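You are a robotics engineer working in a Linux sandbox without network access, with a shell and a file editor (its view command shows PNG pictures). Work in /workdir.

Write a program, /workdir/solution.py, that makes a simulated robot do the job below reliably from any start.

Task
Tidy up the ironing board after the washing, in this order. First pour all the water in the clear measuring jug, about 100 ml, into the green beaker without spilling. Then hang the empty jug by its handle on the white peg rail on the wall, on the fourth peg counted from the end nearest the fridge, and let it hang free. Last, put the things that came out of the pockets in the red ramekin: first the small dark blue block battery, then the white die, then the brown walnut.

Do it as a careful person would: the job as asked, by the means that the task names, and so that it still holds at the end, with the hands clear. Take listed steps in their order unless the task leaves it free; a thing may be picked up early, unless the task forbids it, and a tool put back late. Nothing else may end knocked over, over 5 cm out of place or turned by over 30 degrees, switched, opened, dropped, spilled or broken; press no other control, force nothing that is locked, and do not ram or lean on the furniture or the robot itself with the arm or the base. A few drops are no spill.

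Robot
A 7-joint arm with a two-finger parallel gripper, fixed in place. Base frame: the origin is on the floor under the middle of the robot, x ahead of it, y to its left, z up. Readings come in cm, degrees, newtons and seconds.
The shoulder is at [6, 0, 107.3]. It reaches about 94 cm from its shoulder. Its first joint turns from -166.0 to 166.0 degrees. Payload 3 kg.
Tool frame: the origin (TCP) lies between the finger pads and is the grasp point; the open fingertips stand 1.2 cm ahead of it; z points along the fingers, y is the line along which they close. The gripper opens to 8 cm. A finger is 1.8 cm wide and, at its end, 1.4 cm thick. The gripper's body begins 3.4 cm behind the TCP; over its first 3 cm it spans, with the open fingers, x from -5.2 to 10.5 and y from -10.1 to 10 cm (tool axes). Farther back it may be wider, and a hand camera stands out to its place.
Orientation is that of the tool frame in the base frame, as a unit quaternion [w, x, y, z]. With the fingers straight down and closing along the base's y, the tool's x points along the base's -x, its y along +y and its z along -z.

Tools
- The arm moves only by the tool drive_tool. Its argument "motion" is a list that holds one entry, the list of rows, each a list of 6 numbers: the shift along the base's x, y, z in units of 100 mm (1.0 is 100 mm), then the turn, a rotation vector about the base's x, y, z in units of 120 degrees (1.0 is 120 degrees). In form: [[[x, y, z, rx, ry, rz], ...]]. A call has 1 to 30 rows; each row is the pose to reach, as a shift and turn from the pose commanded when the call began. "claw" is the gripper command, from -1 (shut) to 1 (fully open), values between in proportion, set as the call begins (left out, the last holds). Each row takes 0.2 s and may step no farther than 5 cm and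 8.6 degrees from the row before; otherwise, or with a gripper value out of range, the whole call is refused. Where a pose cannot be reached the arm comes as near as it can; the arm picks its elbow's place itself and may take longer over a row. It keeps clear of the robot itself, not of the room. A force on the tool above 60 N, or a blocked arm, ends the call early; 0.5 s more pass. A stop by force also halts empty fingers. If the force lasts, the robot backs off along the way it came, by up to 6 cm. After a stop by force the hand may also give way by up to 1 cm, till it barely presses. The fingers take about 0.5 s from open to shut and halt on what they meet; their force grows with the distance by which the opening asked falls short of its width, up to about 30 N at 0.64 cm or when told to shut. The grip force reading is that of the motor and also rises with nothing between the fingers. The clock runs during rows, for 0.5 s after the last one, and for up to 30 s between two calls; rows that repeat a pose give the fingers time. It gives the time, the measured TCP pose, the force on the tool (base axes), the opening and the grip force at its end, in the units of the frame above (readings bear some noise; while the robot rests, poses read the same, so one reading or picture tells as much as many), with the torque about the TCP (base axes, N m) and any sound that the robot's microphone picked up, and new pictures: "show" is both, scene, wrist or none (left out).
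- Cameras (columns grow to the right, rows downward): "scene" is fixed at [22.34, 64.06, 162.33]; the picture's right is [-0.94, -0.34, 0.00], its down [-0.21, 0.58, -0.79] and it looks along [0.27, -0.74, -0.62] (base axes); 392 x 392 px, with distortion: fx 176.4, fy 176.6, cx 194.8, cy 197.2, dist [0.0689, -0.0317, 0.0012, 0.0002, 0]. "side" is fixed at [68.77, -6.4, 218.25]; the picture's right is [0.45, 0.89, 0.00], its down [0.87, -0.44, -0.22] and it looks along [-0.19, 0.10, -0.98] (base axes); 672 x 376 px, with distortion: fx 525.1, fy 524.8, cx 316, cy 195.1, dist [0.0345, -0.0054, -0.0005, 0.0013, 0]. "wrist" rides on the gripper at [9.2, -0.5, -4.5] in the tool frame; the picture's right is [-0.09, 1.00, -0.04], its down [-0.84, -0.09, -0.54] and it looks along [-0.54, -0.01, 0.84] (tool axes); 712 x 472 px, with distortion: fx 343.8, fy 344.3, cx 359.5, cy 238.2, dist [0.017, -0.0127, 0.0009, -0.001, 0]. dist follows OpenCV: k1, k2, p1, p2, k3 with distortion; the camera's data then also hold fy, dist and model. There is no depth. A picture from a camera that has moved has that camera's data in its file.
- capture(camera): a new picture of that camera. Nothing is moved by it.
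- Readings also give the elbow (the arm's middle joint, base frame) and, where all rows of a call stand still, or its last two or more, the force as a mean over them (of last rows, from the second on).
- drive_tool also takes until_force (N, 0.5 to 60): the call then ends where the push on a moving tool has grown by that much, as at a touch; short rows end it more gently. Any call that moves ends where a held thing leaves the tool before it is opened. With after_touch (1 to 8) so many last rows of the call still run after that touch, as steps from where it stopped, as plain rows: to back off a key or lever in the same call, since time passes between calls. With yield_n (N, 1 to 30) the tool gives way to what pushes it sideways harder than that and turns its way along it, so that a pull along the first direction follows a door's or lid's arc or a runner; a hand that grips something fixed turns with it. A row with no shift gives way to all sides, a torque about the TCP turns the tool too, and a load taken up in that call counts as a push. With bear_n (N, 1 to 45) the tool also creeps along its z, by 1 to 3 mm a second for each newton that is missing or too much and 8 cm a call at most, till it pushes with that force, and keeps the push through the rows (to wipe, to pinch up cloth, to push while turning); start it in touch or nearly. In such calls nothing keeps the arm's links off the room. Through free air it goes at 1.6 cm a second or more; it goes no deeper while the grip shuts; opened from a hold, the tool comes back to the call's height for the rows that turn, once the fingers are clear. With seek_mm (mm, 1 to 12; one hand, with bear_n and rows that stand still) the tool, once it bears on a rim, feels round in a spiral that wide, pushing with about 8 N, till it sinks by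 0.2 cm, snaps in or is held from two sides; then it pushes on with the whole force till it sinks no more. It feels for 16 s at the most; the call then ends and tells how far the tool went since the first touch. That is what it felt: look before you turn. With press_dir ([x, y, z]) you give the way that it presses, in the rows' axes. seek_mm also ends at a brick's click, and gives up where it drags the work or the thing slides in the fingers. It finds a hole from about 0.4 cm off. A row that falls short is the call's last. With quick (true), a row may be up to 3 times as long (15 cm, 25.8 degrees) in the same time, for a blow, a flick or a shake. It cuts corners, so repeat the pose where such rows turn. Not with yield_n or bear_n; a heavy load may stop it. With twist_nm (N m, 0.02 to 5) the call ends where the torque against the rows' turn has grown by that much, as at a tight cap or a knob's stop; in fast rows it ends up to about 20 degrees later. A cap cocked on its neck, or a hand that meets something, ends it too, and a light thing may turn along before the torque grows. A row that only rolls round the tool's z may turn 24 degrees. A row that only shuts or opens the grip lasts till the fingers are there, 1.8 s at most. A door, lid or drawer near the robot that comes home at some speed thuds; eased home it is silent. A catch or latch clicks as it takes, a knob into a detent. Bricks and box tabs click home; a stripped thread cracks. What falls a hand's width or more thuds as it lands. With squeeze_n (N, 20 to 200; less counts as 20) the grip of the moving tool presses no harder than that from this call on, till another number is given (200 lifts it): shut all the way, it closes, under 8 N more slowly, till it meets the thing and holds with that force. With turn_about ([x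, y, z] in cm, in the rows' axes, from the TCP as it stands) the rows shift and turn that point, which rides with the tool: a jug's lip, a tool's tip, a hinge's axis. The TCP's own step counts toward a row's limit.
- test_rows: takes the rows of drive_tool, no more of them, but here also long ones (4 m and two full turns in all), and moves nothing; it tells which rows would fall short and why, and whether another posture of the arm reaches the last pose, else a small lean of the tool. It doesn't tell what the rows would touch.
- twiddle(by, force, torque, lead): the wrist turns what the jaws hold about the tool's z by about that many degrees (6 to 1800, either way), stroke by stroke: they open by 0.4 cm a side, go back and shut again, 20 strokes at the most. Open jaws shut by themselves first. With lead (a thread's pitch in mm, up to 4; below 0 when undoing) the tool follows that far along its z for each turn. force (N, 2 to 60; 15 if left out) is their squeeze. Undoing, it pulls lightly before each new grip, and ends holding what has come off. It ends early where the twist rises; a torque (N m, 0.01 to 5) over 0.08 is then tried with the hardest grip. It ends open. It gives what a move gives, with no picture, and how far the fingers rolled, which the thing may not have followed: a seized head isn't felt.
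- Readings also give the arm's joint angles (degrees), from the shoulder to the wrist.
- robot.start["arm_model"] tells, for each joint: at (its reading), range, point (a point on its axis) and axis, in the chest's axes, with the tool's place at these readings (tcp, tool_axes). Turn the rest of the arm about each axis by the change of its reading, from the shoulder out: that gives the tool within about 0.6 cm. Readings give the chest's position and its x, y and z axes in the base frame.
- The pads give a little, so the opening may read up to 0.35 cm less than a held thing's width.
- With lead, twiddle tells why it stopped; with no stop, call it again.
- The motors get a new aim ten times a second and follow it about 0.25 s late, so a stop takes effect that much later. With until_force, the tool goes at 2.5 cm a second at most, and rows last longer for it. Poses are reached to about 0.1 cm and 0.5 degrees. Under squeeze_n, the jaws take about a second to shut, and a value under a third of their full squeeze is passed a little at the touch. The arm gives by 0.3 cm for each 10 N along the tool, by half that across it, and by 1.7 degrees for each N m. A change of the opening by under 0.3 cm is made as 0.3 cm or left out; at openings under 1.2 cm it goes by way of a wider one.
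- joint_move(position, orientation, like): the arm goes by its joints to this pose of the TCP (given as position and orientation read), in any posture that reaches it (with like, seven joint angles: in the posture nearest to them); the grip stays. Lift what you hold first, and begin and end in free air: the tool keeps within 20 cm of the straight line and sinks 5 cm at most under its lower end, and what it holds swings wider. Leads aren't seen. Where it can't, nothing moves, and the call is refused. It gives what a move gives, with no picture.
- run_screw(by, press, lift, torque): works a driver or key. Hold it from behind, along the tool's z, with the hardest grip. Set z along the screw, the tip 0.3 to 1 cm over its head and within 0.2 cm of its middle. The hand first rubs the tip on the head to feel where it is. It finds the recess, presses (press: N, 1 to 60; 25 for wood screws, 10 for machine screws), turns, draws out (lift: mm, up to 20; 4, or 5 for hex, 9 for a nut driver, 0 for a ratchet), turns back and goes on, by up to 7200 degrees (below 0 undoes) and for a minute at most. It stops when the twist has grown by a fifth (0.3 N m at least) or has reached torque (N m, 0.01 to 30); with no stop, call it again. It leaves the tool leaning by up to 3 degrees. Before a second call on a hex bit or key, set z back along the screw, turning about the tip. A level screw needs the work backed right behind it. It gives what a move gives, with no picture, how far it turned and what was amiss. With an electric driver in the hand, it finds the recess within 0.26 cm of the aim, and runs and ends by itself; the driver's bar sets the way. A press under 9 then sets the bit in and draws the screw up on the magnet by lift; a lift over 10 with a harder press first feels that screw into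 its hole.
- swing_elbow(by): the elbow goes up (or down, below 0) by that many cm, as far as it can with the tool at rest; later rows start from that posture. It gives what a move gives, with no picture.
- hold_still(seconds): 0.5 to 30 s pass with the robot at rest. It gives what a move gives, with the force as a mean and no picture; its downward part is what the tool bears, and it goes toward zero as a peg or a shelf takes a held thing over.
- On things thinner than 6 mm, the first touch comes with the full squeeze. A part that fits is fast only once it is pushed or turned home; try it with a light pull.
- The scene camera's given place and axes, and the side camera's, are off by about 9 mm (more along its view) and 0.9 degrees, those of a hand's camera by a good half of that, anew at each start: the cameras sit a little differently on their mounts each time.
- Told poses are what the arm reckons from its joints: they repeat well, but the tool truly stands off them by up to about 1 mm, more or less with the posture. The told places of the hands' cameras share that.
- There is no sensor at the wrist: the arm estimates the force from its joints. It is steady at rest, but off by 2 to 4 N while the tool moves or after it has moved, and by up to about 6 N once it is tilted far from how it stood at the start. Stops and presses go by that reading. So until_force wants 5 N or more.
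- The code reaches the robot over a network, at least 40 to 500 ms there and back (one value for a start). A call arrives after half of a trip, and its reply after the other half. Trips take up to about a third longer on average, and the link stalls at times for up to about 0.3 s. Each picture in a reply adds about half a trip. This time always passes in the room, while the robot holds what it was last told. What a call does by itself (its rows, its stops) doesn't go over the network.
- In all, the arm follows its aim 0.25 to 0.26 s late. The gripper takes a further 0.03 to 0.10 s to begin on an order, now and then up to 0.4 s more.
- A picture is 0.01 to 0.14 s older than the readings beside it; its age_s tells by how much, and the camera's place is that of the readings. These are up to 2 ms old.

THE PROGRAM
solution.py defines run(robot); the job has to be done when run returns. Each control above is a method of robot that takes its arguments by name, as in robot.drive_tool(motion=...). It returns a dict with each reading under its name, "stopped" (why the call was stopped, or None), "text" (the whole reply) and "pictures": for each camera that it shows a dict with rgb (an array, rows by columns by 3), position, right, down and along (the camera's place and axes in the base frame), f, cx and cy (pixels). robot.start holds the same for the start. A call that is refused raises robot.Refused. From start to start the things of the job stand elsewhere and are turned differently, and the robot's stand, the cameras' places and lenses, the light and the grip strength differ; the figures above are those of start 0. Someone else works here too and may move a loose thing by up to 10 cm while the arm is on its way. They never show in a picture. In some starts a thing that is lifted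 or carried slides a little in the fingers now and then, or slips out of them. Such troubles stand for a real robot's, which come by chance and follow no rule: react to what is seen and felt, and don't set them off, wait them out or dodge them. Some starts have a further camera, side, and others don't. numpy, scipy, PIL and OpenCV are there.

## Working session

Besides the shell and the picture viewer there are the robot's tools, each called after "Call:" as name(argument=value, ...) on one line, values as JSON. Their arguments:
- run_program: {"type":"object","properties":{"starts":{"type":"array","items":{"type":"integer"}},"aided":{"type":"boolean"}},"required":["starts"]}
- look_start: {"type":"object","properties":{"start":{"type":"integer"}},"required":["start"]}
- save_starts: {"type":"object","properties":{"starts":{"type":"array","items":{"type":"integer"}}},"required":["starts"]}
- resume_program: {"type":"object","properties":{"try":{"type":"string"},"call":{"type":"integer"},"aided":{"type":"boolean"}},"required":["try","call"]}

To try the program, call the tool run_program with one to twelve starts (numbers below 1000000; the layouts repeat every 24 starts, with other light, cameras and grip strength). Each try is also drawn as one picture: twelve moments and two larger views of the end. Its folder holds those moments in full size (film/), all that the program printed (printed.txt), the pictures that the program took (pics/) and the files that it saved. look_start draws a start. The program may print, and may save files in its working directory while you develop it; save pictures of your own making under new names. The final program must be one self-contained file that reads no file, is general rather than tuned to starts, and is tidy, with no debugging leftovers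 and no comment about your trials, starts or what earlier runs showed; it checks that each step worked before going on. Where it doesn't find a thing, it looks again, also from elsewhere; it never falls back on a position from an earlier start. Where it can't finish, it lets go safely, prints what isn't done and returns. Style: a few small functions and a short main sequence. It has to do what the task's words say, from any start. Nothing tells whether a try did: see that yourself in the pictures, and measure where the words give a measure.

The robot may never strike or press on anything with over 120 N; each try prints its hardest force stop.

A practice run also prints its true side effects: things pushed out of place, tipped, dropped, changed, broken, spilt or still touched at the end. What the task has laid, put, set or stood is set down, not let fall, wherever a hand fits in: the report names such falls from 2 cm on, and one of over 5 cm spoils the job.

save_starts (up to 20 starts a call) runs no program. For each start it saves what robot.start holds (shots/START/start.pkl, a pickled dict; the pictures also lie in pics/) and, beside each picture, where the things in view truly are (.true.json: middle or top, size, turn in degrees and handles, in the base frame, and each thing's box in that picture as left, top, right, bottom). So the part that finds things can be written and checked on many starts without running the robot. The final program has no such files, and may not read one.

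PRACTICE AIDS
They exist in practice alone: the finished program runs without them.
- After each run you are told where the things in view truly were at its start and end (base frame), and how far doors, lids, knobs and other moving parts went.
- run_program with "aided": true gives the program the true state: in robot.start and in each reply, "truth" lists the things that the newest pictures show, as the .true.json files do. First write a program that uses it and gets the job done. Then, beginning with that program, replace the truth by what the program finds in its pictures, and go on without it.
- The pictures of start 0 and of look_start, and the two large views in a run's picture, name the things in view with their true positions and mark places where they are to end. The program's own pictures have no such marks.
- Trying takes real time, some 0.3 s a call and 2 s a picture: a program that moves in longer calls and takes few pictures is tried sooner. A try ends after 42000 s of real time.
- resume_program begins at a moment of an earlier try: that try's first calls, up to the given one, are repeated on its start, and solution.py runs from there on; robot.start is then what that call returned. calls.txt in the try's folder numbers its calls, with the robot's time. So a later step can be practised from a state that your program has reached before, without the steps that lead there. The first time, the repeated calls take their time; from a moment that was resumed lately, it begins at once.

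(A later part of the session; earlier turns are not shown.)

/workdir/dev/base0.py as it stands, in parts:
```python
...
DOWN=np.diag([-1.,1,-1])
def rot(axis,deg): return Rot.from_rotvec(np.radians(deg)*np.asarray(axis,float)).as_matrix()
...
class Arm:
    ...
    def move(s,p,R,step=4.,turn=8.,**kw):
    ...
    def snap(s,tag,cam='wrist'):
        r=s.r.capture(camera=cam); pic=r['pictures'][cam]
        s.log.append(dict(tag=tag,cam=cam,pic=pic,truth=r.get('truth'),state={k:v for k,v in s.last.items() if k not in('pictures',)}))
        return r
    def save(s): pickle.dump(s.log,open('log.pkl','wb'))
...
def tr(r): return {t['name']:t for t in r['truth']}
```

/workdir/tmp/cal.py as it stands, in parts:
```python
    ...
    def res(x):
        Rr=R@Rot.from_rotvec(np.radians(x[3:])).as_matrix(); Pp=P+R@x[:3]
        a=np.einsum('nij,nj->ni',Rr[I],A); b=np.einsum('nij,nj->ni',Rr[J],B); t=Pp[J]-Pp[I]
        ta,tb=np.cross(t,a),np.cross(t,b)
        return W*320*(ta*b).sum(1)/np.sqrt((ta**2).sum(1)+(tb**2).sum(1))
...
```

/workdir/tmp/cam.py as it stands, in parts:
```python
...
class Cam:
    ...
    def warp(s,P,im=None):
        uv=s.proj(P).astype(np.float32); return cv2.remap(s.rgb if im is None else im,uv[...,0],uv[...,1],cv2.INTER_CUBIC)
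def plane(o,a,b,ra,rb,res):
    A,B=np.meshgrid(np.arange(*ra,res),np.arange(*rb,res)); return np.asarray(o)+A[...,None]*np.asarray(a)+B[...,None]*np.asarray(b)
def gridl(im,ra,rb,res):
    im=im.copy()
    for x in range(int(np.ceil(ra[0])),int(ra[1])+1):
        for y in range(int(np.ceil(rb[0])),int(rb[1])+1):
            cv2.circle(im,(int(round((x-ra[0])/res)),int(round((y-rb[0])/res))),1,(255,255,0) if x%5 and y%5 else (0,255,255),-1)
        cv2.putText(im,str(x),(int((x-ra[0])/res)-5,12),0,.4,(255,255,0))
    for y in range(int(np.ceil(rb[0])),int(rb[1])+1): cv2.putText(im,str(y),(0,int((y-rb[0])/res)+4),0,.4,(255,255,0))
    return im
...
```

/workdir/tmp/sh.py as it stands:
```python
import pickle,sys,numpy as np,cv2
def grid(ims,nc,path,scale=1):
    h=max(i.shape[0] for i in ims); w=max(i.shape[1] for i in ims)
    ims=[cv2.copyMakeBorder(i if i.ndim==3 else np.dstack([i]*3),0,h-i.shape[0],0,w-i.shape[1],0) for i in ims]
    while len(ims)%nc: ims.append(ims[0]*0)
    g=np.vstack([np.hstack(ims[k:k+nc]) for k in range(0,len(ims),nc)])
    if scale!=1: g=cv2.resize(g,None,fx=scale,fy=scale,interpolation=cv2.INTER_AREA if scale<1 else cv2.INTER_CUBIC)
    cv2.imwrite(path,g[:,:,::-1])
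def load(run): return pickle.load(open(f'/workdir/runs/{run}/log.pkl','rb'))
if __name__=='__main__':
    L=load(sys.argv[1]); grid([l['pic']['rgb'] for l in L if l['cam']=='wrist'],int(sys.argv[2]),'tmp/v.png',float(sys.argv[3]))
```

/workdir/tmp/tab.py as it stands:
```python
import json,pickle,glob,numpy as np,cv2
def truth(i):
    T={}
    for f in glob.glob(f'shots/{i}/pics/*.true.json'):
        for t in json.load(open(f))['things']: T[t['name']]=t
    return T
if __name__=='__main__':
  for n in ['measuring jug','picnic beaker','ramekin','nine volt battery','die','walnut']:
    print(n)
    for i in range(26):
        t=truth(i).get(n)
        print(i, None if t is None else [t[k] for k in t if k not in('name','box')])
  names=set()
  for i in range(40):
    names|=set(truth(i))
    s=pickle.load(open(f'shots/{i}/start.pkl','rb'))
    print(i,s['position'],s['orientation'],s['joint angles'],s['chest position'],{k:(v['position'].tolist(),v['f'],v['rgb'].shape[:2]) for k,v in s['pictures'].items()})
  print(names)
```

View /workdir/tmp/v.png

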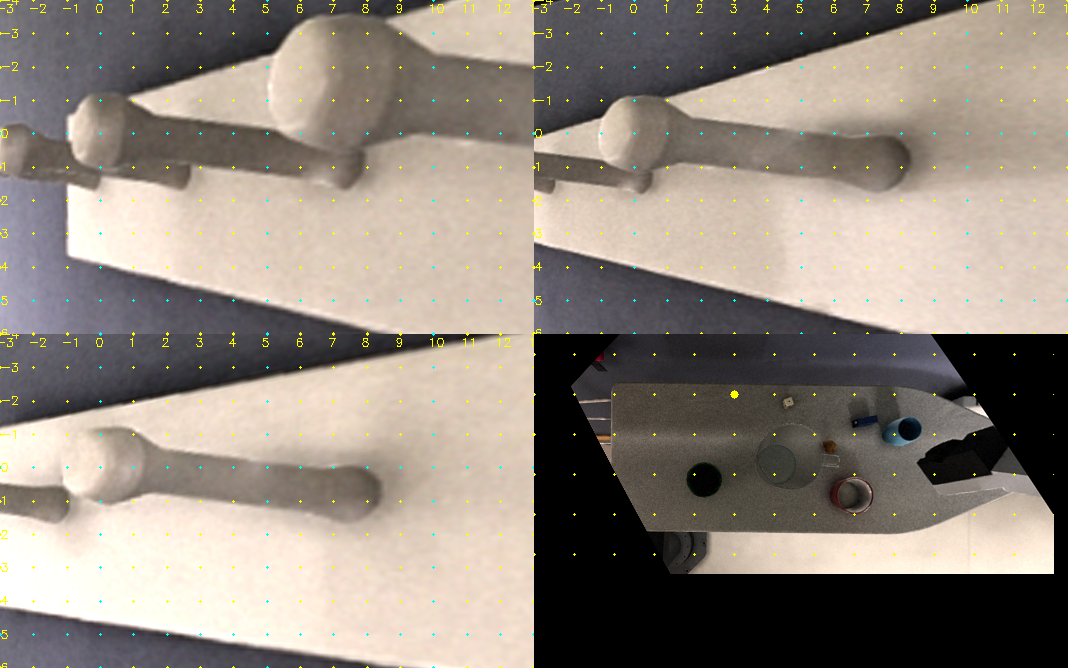

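```bash
cd /workdir
cat > tmp/kin.py <<'E'
import sys; sys.path.insert(0,'tmp')
from sh import *
from scipy.spatial.transform import Rotation as Rot
np.set_printoptions(precision=1,suppress=True,linewidth=150)
class Kin:
    def __init__(s,st):
        m=st['arm_model']; c=np.array(st['chest position'])
        s.at=np.array(m['at']); s.rng=np.array(m['range']); s.pt=np.array(m['point'])+c; s.ax=np.array(m['axis']); s.tcp=np.array(m['tcp'])+c; s.R=np.array(m['tool_axes']).T
    def fk(s,q):
        q=np.atleast_2d(q); R=np.tile(np.eye(3),(len(q),1,1)); t=np.zeros((len(q),3)); P=[];A=[]
        for i in range(7):
            P.append(R@s.pt[i]+t); A.append(R@s.ax[i])
            R=R@Rot.from_rotvec(np.outer(np.radians(q[:,i]-s.at[i]),s.ax[i])).as_matrix(); t=P[-1]-R@s.pt[i]
        return R@s.tcp+t,R@s.R,np.stack(P,1),np.stack(A,1)
    def step(s,q,p,R,w=np.ones(7),null=None):
        p0,R0,P,A=s.fk(q)
        J=np.concatenate([np.cross(A,p0[:,None]-P)/30,A],2).transpose(0,2,1)*w
        e=np.c_[(p-p0)/30,Rot.from_matrix(R@R0.transpose(0,2,1)).as_rotvec()]
        Jt=J.transpose(0,2,1); Ji=Jt@np.linalg.inv(J@Jt+1e-3*np.eye(6))
        d=(Ji@e[...,None])[...,0]
        return np.clip(q+np.degrees(d*w),*s.rng.T)
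def pose(r):
    w,x,y,z=r['orientation']; return np.array(r['position'],float),Rot.from_quat([x,y,z,w]).as_matrix()
if __name__=='__main__':
    st=pickle.load(open('shots/8/start.pkl','rb')); K=Kin(st); S=[st]+[l['state'] for l in load('004_start8')]
    for a,b in zip(S,S[1:]):
        q=np.array([a['joint angles']]); (p0,R0),(p1,R1)=pose(a),pose(b); w=Rot.from_matrix(R1@R0.T).as_rotvec()
        for f in np.r_[np.linspace(0,1,30),1,1]: q=K.step(q,p0+f*(p1-p0),Rot.from_rotvec(w*f).as_matrix()@R0)
        print(np.array(b['joint angles']),q[0]-b['joint angles'],(K.fk(b['joint angles'])[0][0]-p1))
E
python3 tmp/kin.py
cat > tmp/t2.py <<'E'
import sys; sys.path.insert(0,'tmp')
from sh import *
from cam import *
from tab import truth
OUT=np.array([(-30.7,2.3),(40,2.3),(46,1),(75,-12),(77,-16.2),(75,-20.4),(46,-33.4),(40,-34.7),(-30.7,-34.7),(-30.7,2.3)])
pts=[];nr=[]
for a,b in zip(OUT,OUT[1:]):
    L=np.linalg.norm(b-a)
    for f in np.arange(.5,L,2)/L: pts.append(a+f*(b-a)); nr.append([(b-a)[1]/L,-(b-a)[0]/L])
pts=np.array(pts);nr=np.array(nr); ims=[];res={}
for i in range(24):
    s=pickle.load(open(f'shots/{i}/start.pkl','rb')); z=truth(i)['ramekin']['foot_top_z'][0]
    G=[]
    for k in ('side','wrist'):
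        im=Cam(s['pictures'][k]).warp(plane([0,0,z],[1,0,0],[0,1,0],(-100,200),(-100,150),1)); g=cv2.GaussianBlur(np.log(im.mean(2)+10).astype('f'),(0,0),.8)
        m=cv2.erode((im.sum(2)>0).astype('u1'),np.ones((5,5)))
        G.append((cv2.Sobel(g,-1,1,0)*m,cv2.Sobel(g,-1,0,1)*m))
    best=(0,)
    for a in np.arange(-60,25,1.):
        c,sn=np.cos(np.radians(a)),np.sin(np.radians(a));M=np.array([[c,-sn],[sn,c]]);S=0
        for p,n in zip(pts@M.T,nr@M.T):
            x,y=int(round(p[0]))+80,int(round(p[1]))+100
            for gx,gy in G: S=S+np.minimum(abs(gx[y:y+90,x:x+100]*n[0]+gy[y:y+90,x:x+100]*n[1]),.6)
        if S.max()>best[0]: y,x=np.unravel_index(S.argmax(),S.shape); best=(S.max(),a,x-20,y,M)
    _,a,x,y,M=best; T=truth(i); res[i]=(a,x,y,z)
    print(i,a,(int(x),int(y)),'peg from shoulder u,n',(M.T@[x-6,y]).round(),' '.join(str((M.T@(np.array(T[k]['centre'][:2])-[x,y])).round().astype(int)) for k in sorted(T)))
print(sorted(T)); pickle.dump(res,open('tmp/boards.pkl','wb'))
E
python3 tmp/t2.py
```

```text
[ 44.6  32.8   7.6  28.1  -1.1 138.   13.6] [ 0.3 -1.3 -1.1  2.2  0.5 -1.  -0.3] [ 0.  -0.  -0.1]
[ 44.9  42.1   5.5  26.6  -1.2 134.7   7.8] [-0.9 -1.1  2.   2.2 -1.1 -1.   0.4] [-0.   0.   0.1]
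[ 42.9  45.7   6.7  44.7  -3.7 117.4   3.1] [  2.7  19.6  -2.2 -36.1   0.   16.3  -1.3] [ 0. -0.  0.]
[45.1  5.1  4.6 97.5  1.6 79.  49.2] [ 0.3 -0.1 -0.4  0.1  0.  -0.1 -0. ] [-0.  0.  0.]
[ 43.2  -6.9   3.7 113.8   0.1  70.7   1.7] [ 0.8  0.  -0.8 -0.  -0.1 -0.   0.1] [-0.1  0.   0. ]
[ 41.7  -0.9   0.9 105.   -1.6  77.7 -47. ] [ 0.7 -0.1 -0.7  0.   0.  -0.1 -0. ] [ 0.  -0.  -0.1]
[ 40.1 -17.   -9.3 137.7  27.6  46.5 -73.1] [ 0.6 -0.  -0.6  0.  -0.2 -0.   0.2] [-0.   0.1  0. ]
[  50.7  -13.7  -27.2  147.1   70.1   42.7 -117.9] [-2.6  0.3  2.4 -0.   0.6  0.4 -0.3] [-0.1  0.1  0. ]
[  54.4   -7.1  -23.6  141.7   77.5   39.8 -118.5] [ 0.5 -0.  -0.5 -0.  -0.1 -0.1  0.1] [-0.  0. -0.]
[ 31.7 -30.4  19.1 160.5  40.2  13.5 -34.8] [-0.9 -0.1  1.  -0.1  1.   0.4 -0.7] [ 0. -0.  0.]
[ 11.7  -6.5  33.  103.8   3.   84.3  -5.9] [-0.5 -0.1  0.4  0.   0.1 -0.1 -0.1] [-0.   0.  -0.1]
[ 17.1  34.3  27.   56.1 -12.3 104.9   9.6] [-0.2 -0.   0.3  0.  -0.2  0.   0.1] [-0.  0. -0.]
[ 26.2  53.1  23.2  26.1 -16.6 119.    7.2] [-0.6 -1.   0.3  2.   0.2 -0.8  0.1] [-0.  0.  0.]
[-13.5  11.1  43.5 113.1  -1.5  48.  -30.3] [  69.6   87.9  -53.  -107.1  -51.6  113.7  -64.9] [0. 0. 0.]
[-30.1  17.5  57.3 126.2  34.8  21.2 -77.8] [-1.9  0.8  1.9  0.2 -2.2 -0.4  1.5] [ 0. -0. -0.]
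[ 19.2  22.6  54.   24.4 -21.7 122.1 -12.8] [-10.3  -4.1   4.6   9.6   5.2  -4.5   0.3] [ 0.  0. -0.]
[ 18.7  22.2  53.9  25.3 -21.  121.6 -12.7] [-0.8 -0.8 -0.8  1.3  1.5 -0.6 -0.1] [ 0. -0. -0.]
[-14.2 -29.1  64.6  87.5  17.5  52.3  11.6] [ 178.2  -22.8   27.6   86.5 -181.5  126.7 -155.6] [ 0.  -0.   0.1]
[  8.8 -12.3  35.8  89.1  39.4  58.6 -40.8] [-1.6 -0.3  1.2  0.   0.7  0.2 -0.5] [ 0.1 -0.  -0. ]
[ 21.4  23.6  40.4  38.6  12.1  88.3 -39.3] [ 0.5 -0.  -0.7 -0.2  0.3  0.1 -0.1] [ 0.  -0.  -0.1]
[-22.7 -20.9  -3.7  90.6  -1.1 110.3 -26.9] [-8.6  0.   5.9  0.1  2.3 -0.1 -2.3] [-0. -0.  0.]
[-29.8 -21.    1.4  91.    0.2 110.   16.7] [-0.5 -0.   0.4 -0.   0.1 -0.  -0.3] [ 0. -0. -0.]
[-39.5 -21.1   8.   90.5   3.  110.4  59.1] [ 2.1  0.2 -1.4 -0.1 -0.6  0.   0.6] [-0.  0.  0.]
0 -49.0 (60, 31) peg from shoulder u,n [12. 61.] [ 4 -9] [27 -5] [ 12 -27] [-26 -10] [ 34 -22] [ 39 -32]
1 2.0 (35, 60) peg from shoulder u,n [31. 59.] [24 -6] [ -6 -23] [ 40 -29] [-8  0] [ 29 -23] [ 38 -16]
2 7.0 (5, 62) peg from shoulder u,n [ 7. 62.] [39 -1] [  1 -27] [29 -7] [ 5 -1] [ 37 -22] [ 33 -31]
3 4.0 (36, 51) peg from shoulder u,n [33. 49.] [  7 -27] [  4 -14] [ 27 -23] [-26 -20] [19 -6] [ 40 -33]
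4 -1.0 (38, 63) peg from shoulder u,n [31. 64.] [18 -5] [ 1 -5] [ 20 -24] [ -8 -30] [ 21 -32] [ 31 -32]
5 -47.0 (63, 49) peg from shoulder u,n [ 3. 75.] [ 11 -29] [ 8 -5] [ 20 -32] [-27 -13] [ 32 -26] [28 -6]
6 6.0 (10, 66) peg from shoulder u,n [11. 65.] [4 1] [-11  -5] [12 -5] [-13 -21] [ 17 -27] [ 38 -30]
7 2.0 (41, 62) peg from shoulder u,n [37. 61.] [ 16 -17] [ -2 -11] [  6 -27] [-24 -28] [ 26 -12] [ 26 -31]
8 1.0 (37, 61) peg from shoulder u,n [32. 60.] [13 -3] [ 12 -19] [32 -7] [ -6 -23] [ 28 -25] [ 23 -14]
9 -1.0 (46, 58) peg from shoulder u,n [39. 59.] [ 33 -17] [ -7 -10] [13 -4] [-29 -21] [22  2] [ 21 -18]
10 -52.0 (59, 53) peg from shoulder u,n [-9. 74.] [4 0] [ 10 -17] [ 23 -32] [-28 -28] [ 25 -12] [33  0]
11 1.0 (25, 59) peg from shoulder u,n [20. 59.] [19 -8] [  3 -20] [ 41 -24] [-20 -16] [ 18 -18] [ 33 -31]
12 -6.0 (52, 57) peg from shoulder u,n [40. 61.] [23 -2] [ 6 -7] [ 27 -29] [-13 -33] [ 27 -14] [ 35 -32]
13 -45.0 (43, 70) peg from shoulder u,n [-23.  76.] [ 31 -21] [  2 -29] [ 29 -12] [-22 -21] [ 32 -28] [ 39 -21]
14 1.0 (27, 59) peg from shoulder u,n [22. 59.] [15 -3] [-18 -22] [  7 -23] [-23  -4] [ 31 -19] [ 33 -28]
15 0.0 (25, 59) peg from shoulder u,n [19. 59.] [  3 -25] [  5 -11] [ 42 -31] [-18  -7] [ 33 -23] [39 -2]
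16 -2.0 (41, 56) peg from shoulder u,n [33. 57.] [ 37 -24] [ 14 -19] [ 15 -32] [-17 -32] [22  0] [ 36 -20]
17 1.0 (41, 63) peg from shoulder u,n [36. 62.] [24  2] [  4 -24] [ 19 -27] [-28  -5] [15 -2] [ 34 -21]
18 2.0 (38, 62) peg from shoulder u,n [34. 61.] [ 28 -30] [  8 -26] [16 -3] [-4 -1] [ 31 -22] [ 40 -35]
19 -1.0 (23, 63) peg from shoulder u,n [16. 63.] [ 32 -29] [  1 -17] [  2 -30] [ 2 -3] [ 25 -18] [ 29 -12]
20 -45.0 (55, 45) peg from shoulder u,n [ 3. 66.] [36 -2] [  7 -12] [ 11 -27] [-21 -21] [ 27 -25] [ 28 -12]
21 -3.0 (33, 56) peg from shoulder u,n [24. 57.] [18 -7] [ 10 -25] [ 29 -30] [-20  -4] [ 26 -15] [ 35 -33]
22 -39.0 (29, 76) peg from shoulder u,n [-30.  74.] [ 5 -1] [ 14 -12] [ -1 -32] [-17 -23] [ 36 -31] [ 33 -24]
23 -3.0 (46, 61) peg from shoulder u,n [37. 63.] [ 7 -3] [  9 -16] [  8 -27] [-13 -11] [ 40 -28] [ 26 -21]
['die', 'measuring jug', 'nine volt battery', 'picnic beaker', 'ramekin', 'walnut']
```

```bash
cd /workdir
cat dev/base0.py > solution.py; cat >> solution.py <<'E'
def run(robot):
    a=Arm(robot); c=robot.start['pictures']['scene']; p=c['position']
    d=np.array([.42,.72,-.55]); d/=np.linalg.norm(d); z=np.array([0,0,-1.]); z-=d*(z@d); z/=np.linalg.norm(z)
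    R=np.array([np.cross(d,z),d,z]).T
    a.move([42,0,146],DOWN)
    for k in (0,90,180,-90):
        if k==180:
            a.move(p+36*d+6*z,R); a.move(p+36*d+6*z,R@rot([0,0,1],-90)); k=-179
        a.move(p+36*d+6*z,R@rot([0,0,1],k)); a.snap('hand','scene')
    a.save()
E
```

```text
(no output)
```

Call:
run_program(starts=[8], aided=true)

```text
start 8: the program ran to its end; ended at 23 s after 11 calls; force stops 0; side effects: none; picture: runs/005_start8/film.png
truly, at the start (base frame, cm): measuring jug middle [49.2, 42.6, 95.8], turned -3.0 degrees; picnic beaker middle [31.4, 37.9, 93.3], turned -107.0 degrees; nine volt battery middle [69.0, 54.1, 89.9], turned -168.0 degrees; ramekin middle [65.6, 36.0, 90.7], turned -95.0 degrees; die middle [50.2, 58.0, 89.5], turned -67.0 degrees; walnut middle [60.6, 47.6, 90.1], turned 132.0 degrees
truly, at the end (base frame, cm): measuring jug middle [49.2, 42.6, 95.8], turned -3.0 degrees; picnic beaker middle [31.4, 37.9, 93.3], turned -107.0 degrees; nine volt battery middle [69.0, 54.1, 89.9], turned -168.0 degrees; ramekin middle [65.6, 36.0, 90.7], turned -95.0 degrees; die middle [50.2, 58.0, 89.5], turned -67.0 degrees; walnut middle [60.6, 47.6, 90.1], turned 132.0 degrees
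```

```bash
cd /workdir; python3 -c "
import sys; sys.path.insert(0,'tmp')
from kin import *
from cam import *
L=load('005_start8'); ims=[]
for l,k in zip(L,(0,1,0,1)):
    p,R=pose(l['state']); c=Cam(l['pic']); print((c.p-p)@R)
    ims.append(gridl(cv2.convertScaleAbs(c.warp(plane(p,R[:,k],R[:,2],(-14,14),(-19,4),.04)),alpha=1.5),(-14,14),(-19,4),.04))
grid(ims,2,'tmp/v.png')
"
```

```text
[  0.  -35.9  -5.9]
[-36.   -0.1  -5.9]
[ 0.6 36.  -5.9]
[36.  -0.1 -6. ]
```

View /workdir/tmp/v.png

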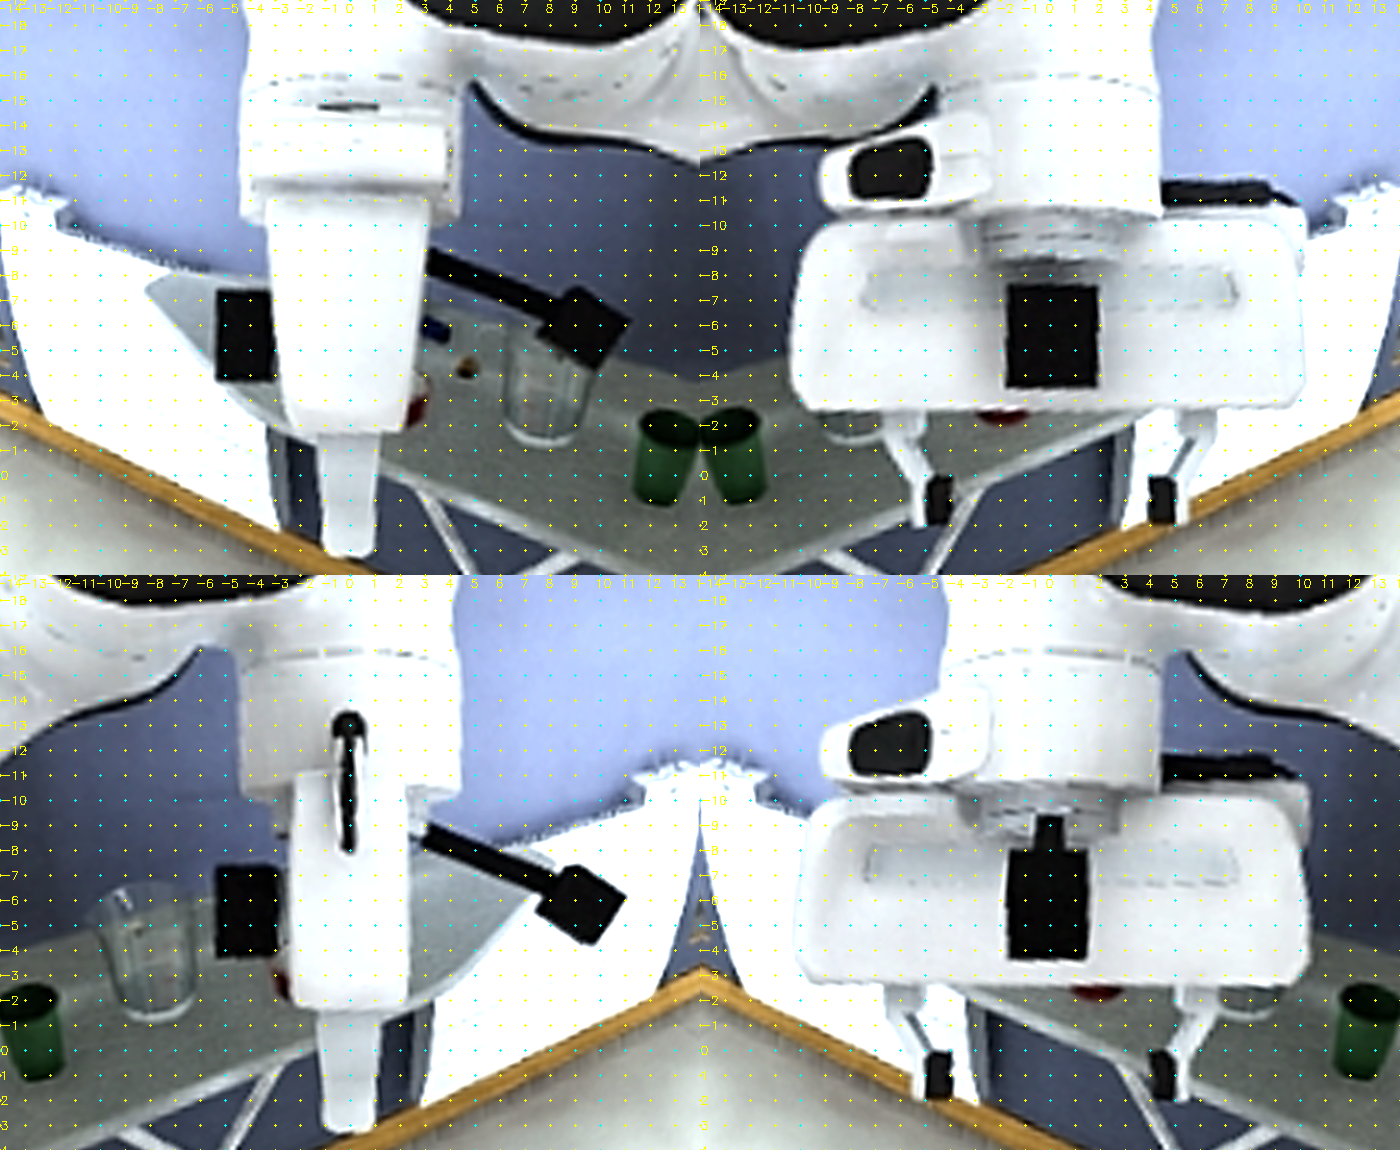

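```bash
cd /workdir
cat dev/base0.py > solution.py; cat >> solution.py <<'E'
def H(p=(0,0,0),R=np.eye(3)):
    T=np.eye(4);T[:3,:3]=R;T[:3,3]=p;return T
X,Y,Z=np.eye(3)
def grasp(side,lean):
    R=rot(X,-3.4*side)@rot(Y,lean)@DOWN
    if lean<0: R=R@rot(Z,180)
    return H([0,5.82*side,13.1],R)
def run(robot):
    a=Arm(robot); T=tr(robot.start); j=T['measuring jug']; f=open('log.txt','w')
    def go(T,tag=None,**k):
        r=a.move(T[:3,3],T[:3,:3],**k); print(tag,r['t'],(np.array(r['position'])-T[:3,3]).round(2),r['force'],r['moment'],r['grip_width'],r['grasp_force'],r['joint angles'],r.get('sound'),file=f,flush=True)
        if tag: c=a.snap(tag); print('   ',tr(c).get('measuring jug'),file=f); a.save()
    J=H([*j['centre'][:2],j['foot_top_z'][0]],rot(Z,j['yaw']))@H([-1.45,0,0]); G=grasp(-1,30)
    go(H(20*Z)@J@G); go(H(6*Z)@J@G,'pre',claw=0); go(J@G,'at',step=1.5); go(J@G,claw=-1); go(J@G,'shut'); go(H(10*Z)@J@G,'lift',step=1.5)
    b=T['picnic beaker']; B=np.array([*b['centre'][:2],b['foot_top_z'][1]])
    def P(t): return H(B,rot(Z,20))@H([.8,0,np.interp(t,[0,65,110],[15,1.5,1.5])],rot(Y,-t))@H([7.2,0,-14.5])@G
    go(P(0),'over',step=2)
    for t in (20,40,55,65): go(P(t),f't{t}' if t==65 else None,step=2,turn=4)
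    for t in (70,75,80,85,90,95,105): go(P(t),f't{t}',turn=.6)
    a.snap('side','side'); robot.hold_still(seconds=2)
    for t in (85,65,40,20,0): go(P(t),step=2,turn=4)
    go(H(10*Z)@J@G,'back',step=2); go(J@G,'down',step=1); go(J@G,claw=0); go(H(10*Z)@J@G,'off')
    go(H(14*Z)@J@H([0,0,13],rot(Z,90)@DOWN)); G=grasp(-1,-30)
    j=tr(a.snap('re'))['measuring jug']
    J=H([*j['centre'][:2],j['foot_top_z'][0]],rot(Z,j['yaw']))@H([-1.45,0,0])
    go(H(10*Z)@J@G,'pre');go(J@G,'at',step=1.5); go(J@G,claw=-1); go(J@G); go(H(12*Z)@J@G,'lift',step=1.5)
    K=H([36.98,59.91,144.44],rot(Z,1.7))
    def Q(d,hk=(7.3,0,10.5)): return K@H([0,d,-.1*d],rot(Y,-53))@H(-np.array(hk))@G
    go(Q(-12),'h12',step=2,turn=4)
    for d in (-4,-2.5,-1,1.0): go(Q(d),f'h{d}',step=.5)
    a.snap('side','side')
    E=Q(1.0,(7.95,0,11.8)); go(E,'seat',step=.3); go(E,'open',claw=-.6); go(E,claw=-.2); go(E@H([0,0,-6]),'away',step=1);go(H([-3,-12,0])@E@H([0,0,-6]),'away2'); robot.hold_still(seconds=3); a.snap('side','side'); print(tr(a.snap('s','scene'))['measuring jug'],file=f)
    a.save()
E
```

```text
(no output)
```

Call:
run_program(starts=[8], aided=true)

```text
start 8: the program ran to its end; ended at 114 s after 78 calls; force stops 1, the hardest at 60 N; side effects: none; picture: runs/006_start8/film.png
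truly, at the start (base frame, cm): measuring jug middle [49.2, 42.6, 95.8], turned -3.0 degrees; picnic beaker middle [31.4, 37.9, 93.3], turned -107.0 degrees; nine volt battery middle [69.0, 54.1, 89.9], turned -168.0 degrees; ramekin middle [65.6, 36.0, 90.7], turned -95.0 degrees; die middle [50.2, 58.0, 89.5], turned -67.0 degrees; walnut middle [60.6, 47.6, 90.1], turned 132.0 degrees
truly, at the end (base frame, cm): measuring jug middle [37.1, 62.8, 135.9], turned 17.0 degrees; picnic beaker middle [31.4, 37.9, 93.3], turned -107.0 degrees; nine volt battery middle [69.0, 54.1, 89.9], turned -168.0 degrees; ramekin middle [65.6, 36.0, 90.7], turned -95.0 degrees; die middle [50.2, 58.0, 89.5], turned -67.0 degrees; walnut middle [60.6, 47.6, 90.1], turned 132.0 degrees
STOP t: 109.4
position: [26.17, 52.73, 139.27]
orientation: [-0.017, 0.753, 0.0, 0.658]
force: [-1.0, 0.6, -0.4]
moment: [0.03, 0.07, -0.12]
grip_width: 3.2
grasp_force: 0.0
joint angles: [3.0, -30.1, 66.1, 106.1, -55.4, 63.0, -89.6]
elbow: [-7.31, 6.89, 136.29]
joints allow a turn about the tool's z of: [0.0, -120.0]
chest position: [0.02, 0.01, 107.3]
chest axes: [[1.0, 0.0001, 0.0], [-0.0001, 1.0, 0.0001], [0.0, -0.0001, 1.0]]
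stops so far: 1, the hardest at 60 N
stopped in row 2: the force on the tool passed its limit at 60 N (the readings are from after the stop); the commanded pose is now the measured one
```

```bash
cd /workdir; sed -e "s/'name': 'measuring jug', //; s/'size': [^]]*\], //; s/, 'box.*//" runs/006_start8/log.txt | grep -v '^None'; python3 -c "
import sys; sys.path.insert(0,'tmp')
from sh import *
L=load('006_start8'); ims=[]
for l in L:
    if l['tag'] in ('lift','t65','t75','t80','t85','t105','h-4','h-2.5','h1.0','seat','open','away','side'):
        im=l['pic']['rgb'].copy(); cv2.putText(im,l['tag'],(5,30),0,1,(255,255,0),2); ims.append(im)
grid(ims[:1]+ims[2:],4,'tmp/v.png',.68)
"
```

```text
pre 4.8 [-0.03 -0.05  0.05] [0.6, 0.1, -0.9] [0.17, -0.19, 0.06] 4.0 0.1 [35.0, 14.3, -1.0, 97.8, 20.3, 91.0, 32.6] None
    {'centre': [49.2, 42.6, 95.8], 'yaw': -3.0, 'tilt': 0, 'foot_top_z': [88.6, 103.1], 'handles': [[57.2, 42.3, 96.5]]}
at 7.2 [-0.04 -0.02  0.02] [-1.2, -0.2, 0.2] [0.16, -0.25, -0.04] 4.0 0.0 [35.0, 17.0, -0.5, 102.9, 20.6, 83.5, 30.2] None
    {'centre': [49.2, 42.6, 95.8], 'yaw': -3.0, 'tilt': 0, 'foot_top_z': [88.6, 103.1], 'handles': [[57.2, 42.3, 96.5]]}
shut 9.8 [ 0.   -0.    0.04] [-0.8, -0.7, 3.0] [0.57, -0.12, 0.01] 0.47 61.9 [34.9, 16.8, -0.5, 103.2, 20.9, 83.1, 29.9] None
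    {'centre': [49.1, 42.5, 95.8], 'yaw': -1.0, 'tilt': 0, 'foot_top_z': [88.6, 103.1], 'handles': [[57.1, 42.4, 96.6]]}
lift 12.5 [-0.05 -0.   -0.07] [-0.2, 0.3, -4.5] [-0.1, -0.17, -0.1] 0.47 60.7 [34.3, 13.8, 0.0, 92.7, 19.4, 96.7, 34.6] None
    {'centre': [49.0, 42.4, 105.6], 'yaw': 0.0, 'tilt': 2, 'foot_top_z': [98.1, 113.0], 'handles': [[57.0, 42.3, 106.3]]}
over 14.7 [-0.01 -0.02 -0.03] [0.9, 0.6, -4.6] [-0.07, 0.03, -0.05] 0.47 60.9 [36.3, 6.2, 3.5, 102.2, 12.6, 98.5, 17.8] None
    {'centre': [40.2, 41.0, 105.7], 'yaw': 22.0, 'tilt': 1, 'foot_top_z': [98.4, 113.1], 'handles': [[47.6, 44.0, 106.5]]}
t65 22.4 [-0.01 -0.03 -0.01] [-1.5, 0.9, -3.7] [-0.44, -0.07, -0.08] 0.47 60.8 [28.2, -23.9, 18.6, 156.9, -22.7, 14.0, 45.3] None
    {'centre': [41.9, 41.5, 104.2], 'yaw': 27.0, 'tilt': 65, 'foot_top_z': [93.0, 115.4], 'handles': [[44.3, 42.9, 111.8]]}
t70 25.6 [-0.    0.01  0.  ] [-0.8, 1.4, -2.9] [-0.5, 0.01, 0.01] 0.47 61.1 [21.6, -26.5, 24.7, 159.4, -27.7, 8.1, 51.0] None
    {'centre': [41.5, 41.5, 105.1], 'yaw': 28.0, 'tilt': 70, 'foot_top_z': [94.3, 116.0], 'handles': [[43.2, 42.5, 112.9]]}
t75 28.5 [ 0.05  0.01 -0.05] [-1.7, 0.6, -3.0] [-0.38, -0.03, -0.1] 0.47 61.0 [13.5, -30.0, 32.5, 161.7, -31.4, 2.5, 56.3] None
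    {'centre': [41.0, 41.3, 105.9], 'yaw': 31.0, 'tilt': 75, 'foot_top_z': [95.3, 116.4], 'handles': [[42.2, 42.1, 113.8]]}
t80 31.6 [-0.05 -0.    0.09] [-2.4, 1.2, -3.1] [-0.25, -0.14, 0.01] 0.47 61.4 [5.7, -35.2, 40.6, 164.1, -32.6, -3.7, 60.5] None
    {'centre': [40.4, 41.1, 106.8], 'yaw': 36.0, 'tilt': 80, 'foot_top_z': [96.7, 116.9], 'handles': [[40.9, 41.7, 114.8]]}
t85 36.4 [ 0.05 -0.03 -0.  ] [-2.6, 2.6, -2.2] [-0.36, -0.05, -0.2] 0.47 60.7 [2.9, -35.0, 64.8, 163.9, 50.6, -10.8, -1.3] None
    {'centre': [39.8, 40.8, 107.4], 'yaw': 45.0, 'tilt': 85, 'foot_top_z': [97.9, 117.0], 'handles': [[39.7, 41.2, 115.5]]}
t90 39.6 [-0.02  0.02  0.01] [-3.2, 1.8, -3.2] [-0.3, -0.22, -0.08] 0.47 61.4 [2.4, -33.0, 68.2, 165.7, 50.8, -19.8, 0.5] None
    {'centre': [39.2, 40.6, 108.1], 'yaw': 108.0, 'tilt': 90, 'foot_top_z': [99.2, 117.0], 'handles': [[38.4, 40.7, 116.1]]}
t95 42.7 [ 0.01  0.04 -0.01] [-3.3, 1.7, -2.6] [-0.19, -0.12, -0.3] 0.47 61.8 [0.1, -30.7, 72.7, 167.1, 51.1, -28.6, 2.4] None
    {'centre': [38.4, 40.3, 108.7], 'yaw': 173.0, 'tilt': 95, 'foot_top_z': [99.2, 118.2], 'handles': [[37.0, 40.2, 116.7]]}
t105 45.8 [ 0.84  0.36 -0.05] [-2.6, 2.1, -3.1] [-0.27, -0.15, -0.26] 0.47 61.0 [-3.3, -31.3, 77.1, 168.2, 49.3, -33.0, 6.4] None
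    {'centre': [37.9, 40.2, 109.0], 'yaw': -178.0, 'tilt': 98, 'foot_top_z': [99.2, 118.9], 'handles': [[36.1, 39.9, 116.9]]}
back 61.7 [ 0.06 -0.05 -0.08] [-0.1, 0.0, -4.0] [0.1, -0.11, 0.01] 0.47 61.2 [-11.2, 19.8, 52.7, 94.4, 7.5, 92.6, 43.6] None
    {'centre': [49.1, 42.4, 105.7], 'yaw': 0.0, 'tilt': 1, 'foot_top_z': [98.3, 113.0], 'handles': [[57.1, 42.4, 106.4]]}
down 65.0 [-0.1   0.08  0.13] [-1.0, -0.5, -0.1] [0.16, -0.15, 0.1] 0.47 60.6 [-9.0, 23.9, 49.7, 103.9, 5.1, 79.9, 41.7] None
    {'centre': [49.0, 42.6, 95.8], 'yaw': -1.0, 'tilt': 0, 'foot_top_z': [88.5, 103.2], 'handles': [[57.0, 42.5, 96.6]]}
off 68.2 [-0.03 -0.   -0.01] [-0.2, 1.1, -1.0] [0.0, -0.21, 0.01] 3.98 0.1 [-10.6, 20.0, 52.3, 94.0, 7.4, 93.2, 43.7] None
    {'centre': [49.0, 42.5, 95.8], 'yaw': -1.0, 'tilt': 0, 'foot_top_z': [88.6, 103.1], 'handles': [[57.0, 42.3, 96.5]]}
pre 75.7 [-0.03  0.05 -0.07] [-2.1, 2.3, 0.7] [-0.36, -0.23, -0.05] 3.98 0.1 [-10.1, -18.3, 52.6, 132.7, -7.3, 34.8, -128.8] None
    {'centre': [49.0, 42.5, 95.8], 'yaw': -1.0, 'tilt': 0, 'foot_top_z': [88.6, 103.1], 'handles': [[57.0, 42.3, 96.5]]}
at 78.4 [-0.05  0.    0.08] [-1.3, 1.3, 0.4] [-0.24, -0.18, -0.22] 3.98 0.1 [-28.9, -8.8, 71.5, 138.2, -27.3, 23.0, -110.6] None
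    {'centre': [49.0, 42.5, 95.8], 'yaw': -1.0, 'tilt': 0, 'foot_top_z': [88.6, 103.1], 'handles': [[57.0, 42.3, 96.5]]}
lift 83.6 [ 0.01 -0.1  -0.16] [0.0, 1.7, -3.3] [-0.38, 0.01, -0.18] 0.49 60.3 [-9.8, -19.7, 51.8, 130.5, -5.1, 38.7, -131.7] None
    {'centre': [49.0, 42.1, 107.5], 'yaw': -2.0, 'tilt': 2, 'foot_top_z': [100.0, 115.0], 'handles': [[57.0, 41.8, 108.1]]}
h12 88.3 [-0.07  0.09 -0.08] [-3.4, 1.5, -3.7] [-0.18, -0.05, -0.08] 0.49 60.9 [11.5, -45.8, 42.3, 125.1, -48.2, 40.7, -99.0] None
    {'centre': [36.5, 47.8, 138.9], 'yaw': 0.0, 'tilt': 53, 'foot_top_z': [127.6, 150.2], 'handles': [[40.8, 47.8, 145.7]]}
h-4 92.9 [ 0.03 -0.05  0.08] [-2.3, 2.1, -3.5] [-0.15, 0.14, -0.13] 0.49 60.9 [3.0, -35.0, 56.6, 112.2, -53.4, 49.3, -92.4] None
    {'centre': [36.4, 55.6, 138.3], 'yaw': 0.0, 'tilt': 53, 'foot_top_z': [126.9, 149.6], 'handles': [[40.6, 55.5, 145.1]]}
h-2.5 95.1 [-0.08 -0.   -0.01] [-5.2, 0.0, -5.0] [-0.37, 0.07, 0.01] 0.49 60.4 [0.4, -33.4, 60.0, 109.9, -54.3, 50.2, -92.1] None
    {'centre': [36.2, 57.2, 138.0], 'yaw': 1.0, 'tilt': 53, 'foot_top_z': [126.7, 149.3], 'handles': [[40.4, 57.2, 144.8]]}
h-1 97.2 [ 0.13  0.01 -0.04] [-3.0, 2.1, -2.3] [-0.26, 0.31, -0.24] 0.49 61.2 [-3.3, -31.2, 64.7, 106.3, -53.8, 52.8, -91.1] None
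    {'centre': [36.4, 58.6, 137.8], 'yaw': -1.0, 'tilt': 52, 'foot_top_z': [126.4, 149.2], 'handles': [[40.8, 58.5, 144.6]]}
h1.0 99.5 [ 0.   -0.    0.06] [-2.7, 1.9, -2.1] [-0.14, 0.24, -0.08] 0.49 60.9 [-8.1, -29.8, 70.3, 102.9, -54.8, 54.0, -90.7] None
    {'centre': [36.2, 60.6, 137.7], 'yaw': -1.0, 'tilt': 53, 'foot_top_z': [126.4, 149.1], 'handles': [[40.5, 60.6, 144.6]]}
seat 102.5 [-0.17  0.06  0.23] [-4.7, 2.9, 4.2] [-0.06, -0.08, 0.15] 0.49 60.5 [-7.9, -29.3, 70.4, 104.6, -57.5, 53.0, -88.0] None
    {'centre': [36.6, 60.8, 136.7], 'yaw': 0.0, 'tilt': 54, 'foot_top_z': [125.4, 148.1], 'handles': [[40.8, 60.7, 143.6]]}
open 104.0 [ 0.11 -0.03 -0.19] [-3.8, 1.9, 0.8] [-0.16, 0.06, -0.11] 1.59 0.1 [-8.2, -28.3, 71.1, 104.1, -56.4, 54.3, -89.5] None
    {'centre': [36.5, 62.9, 136.0], 'yaw': 15.0, 'tilt': 55, 'foot_top_z': [124.5, 147.5], 'handles': [[40.4, 63.9, 143.0]]}
away 107.9 [ 1.2  -0.47 -0.19] [14.6, -0.7, -4.3] [-0.14, 0.31, -0.77] 3.2 0.0 [0.5, -29.0, 68.4, 104.7, -56.2, 61.8, -89.1] None
    {'centre': [37.1, 62.8, 135.9], 'yaw': 17.0, 'tilt': 57, 'foot_top_z': [124.6, 147.3], 'handles': [[40.6, 63.9, 143.1]]}
away2 109.4 [ 3.8  10.3  -0.23] [-1.0, 0.6, -0.4] [0.03, 0.07, -0.12] 3.2 0.0 [3.0, -30.1, 66.1, 106.1, -55.4, 63.0, -89.6] None
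    {'centre': [37.1, 62.8, 135.9], 'yaw': 17.0, 'tilt': 57, 'foot_top_z': [124.6, 147.3], 'handles': [[40.6, 63.9, 143.1]]}
{'centre': [37.1, 62.8, 135.9], 'yaw': 17.0, 'tilt': 57, 'foot_top_z': [124.6, 147.3], 'handles': [[40.6, 63.9, 143.1]]}
```

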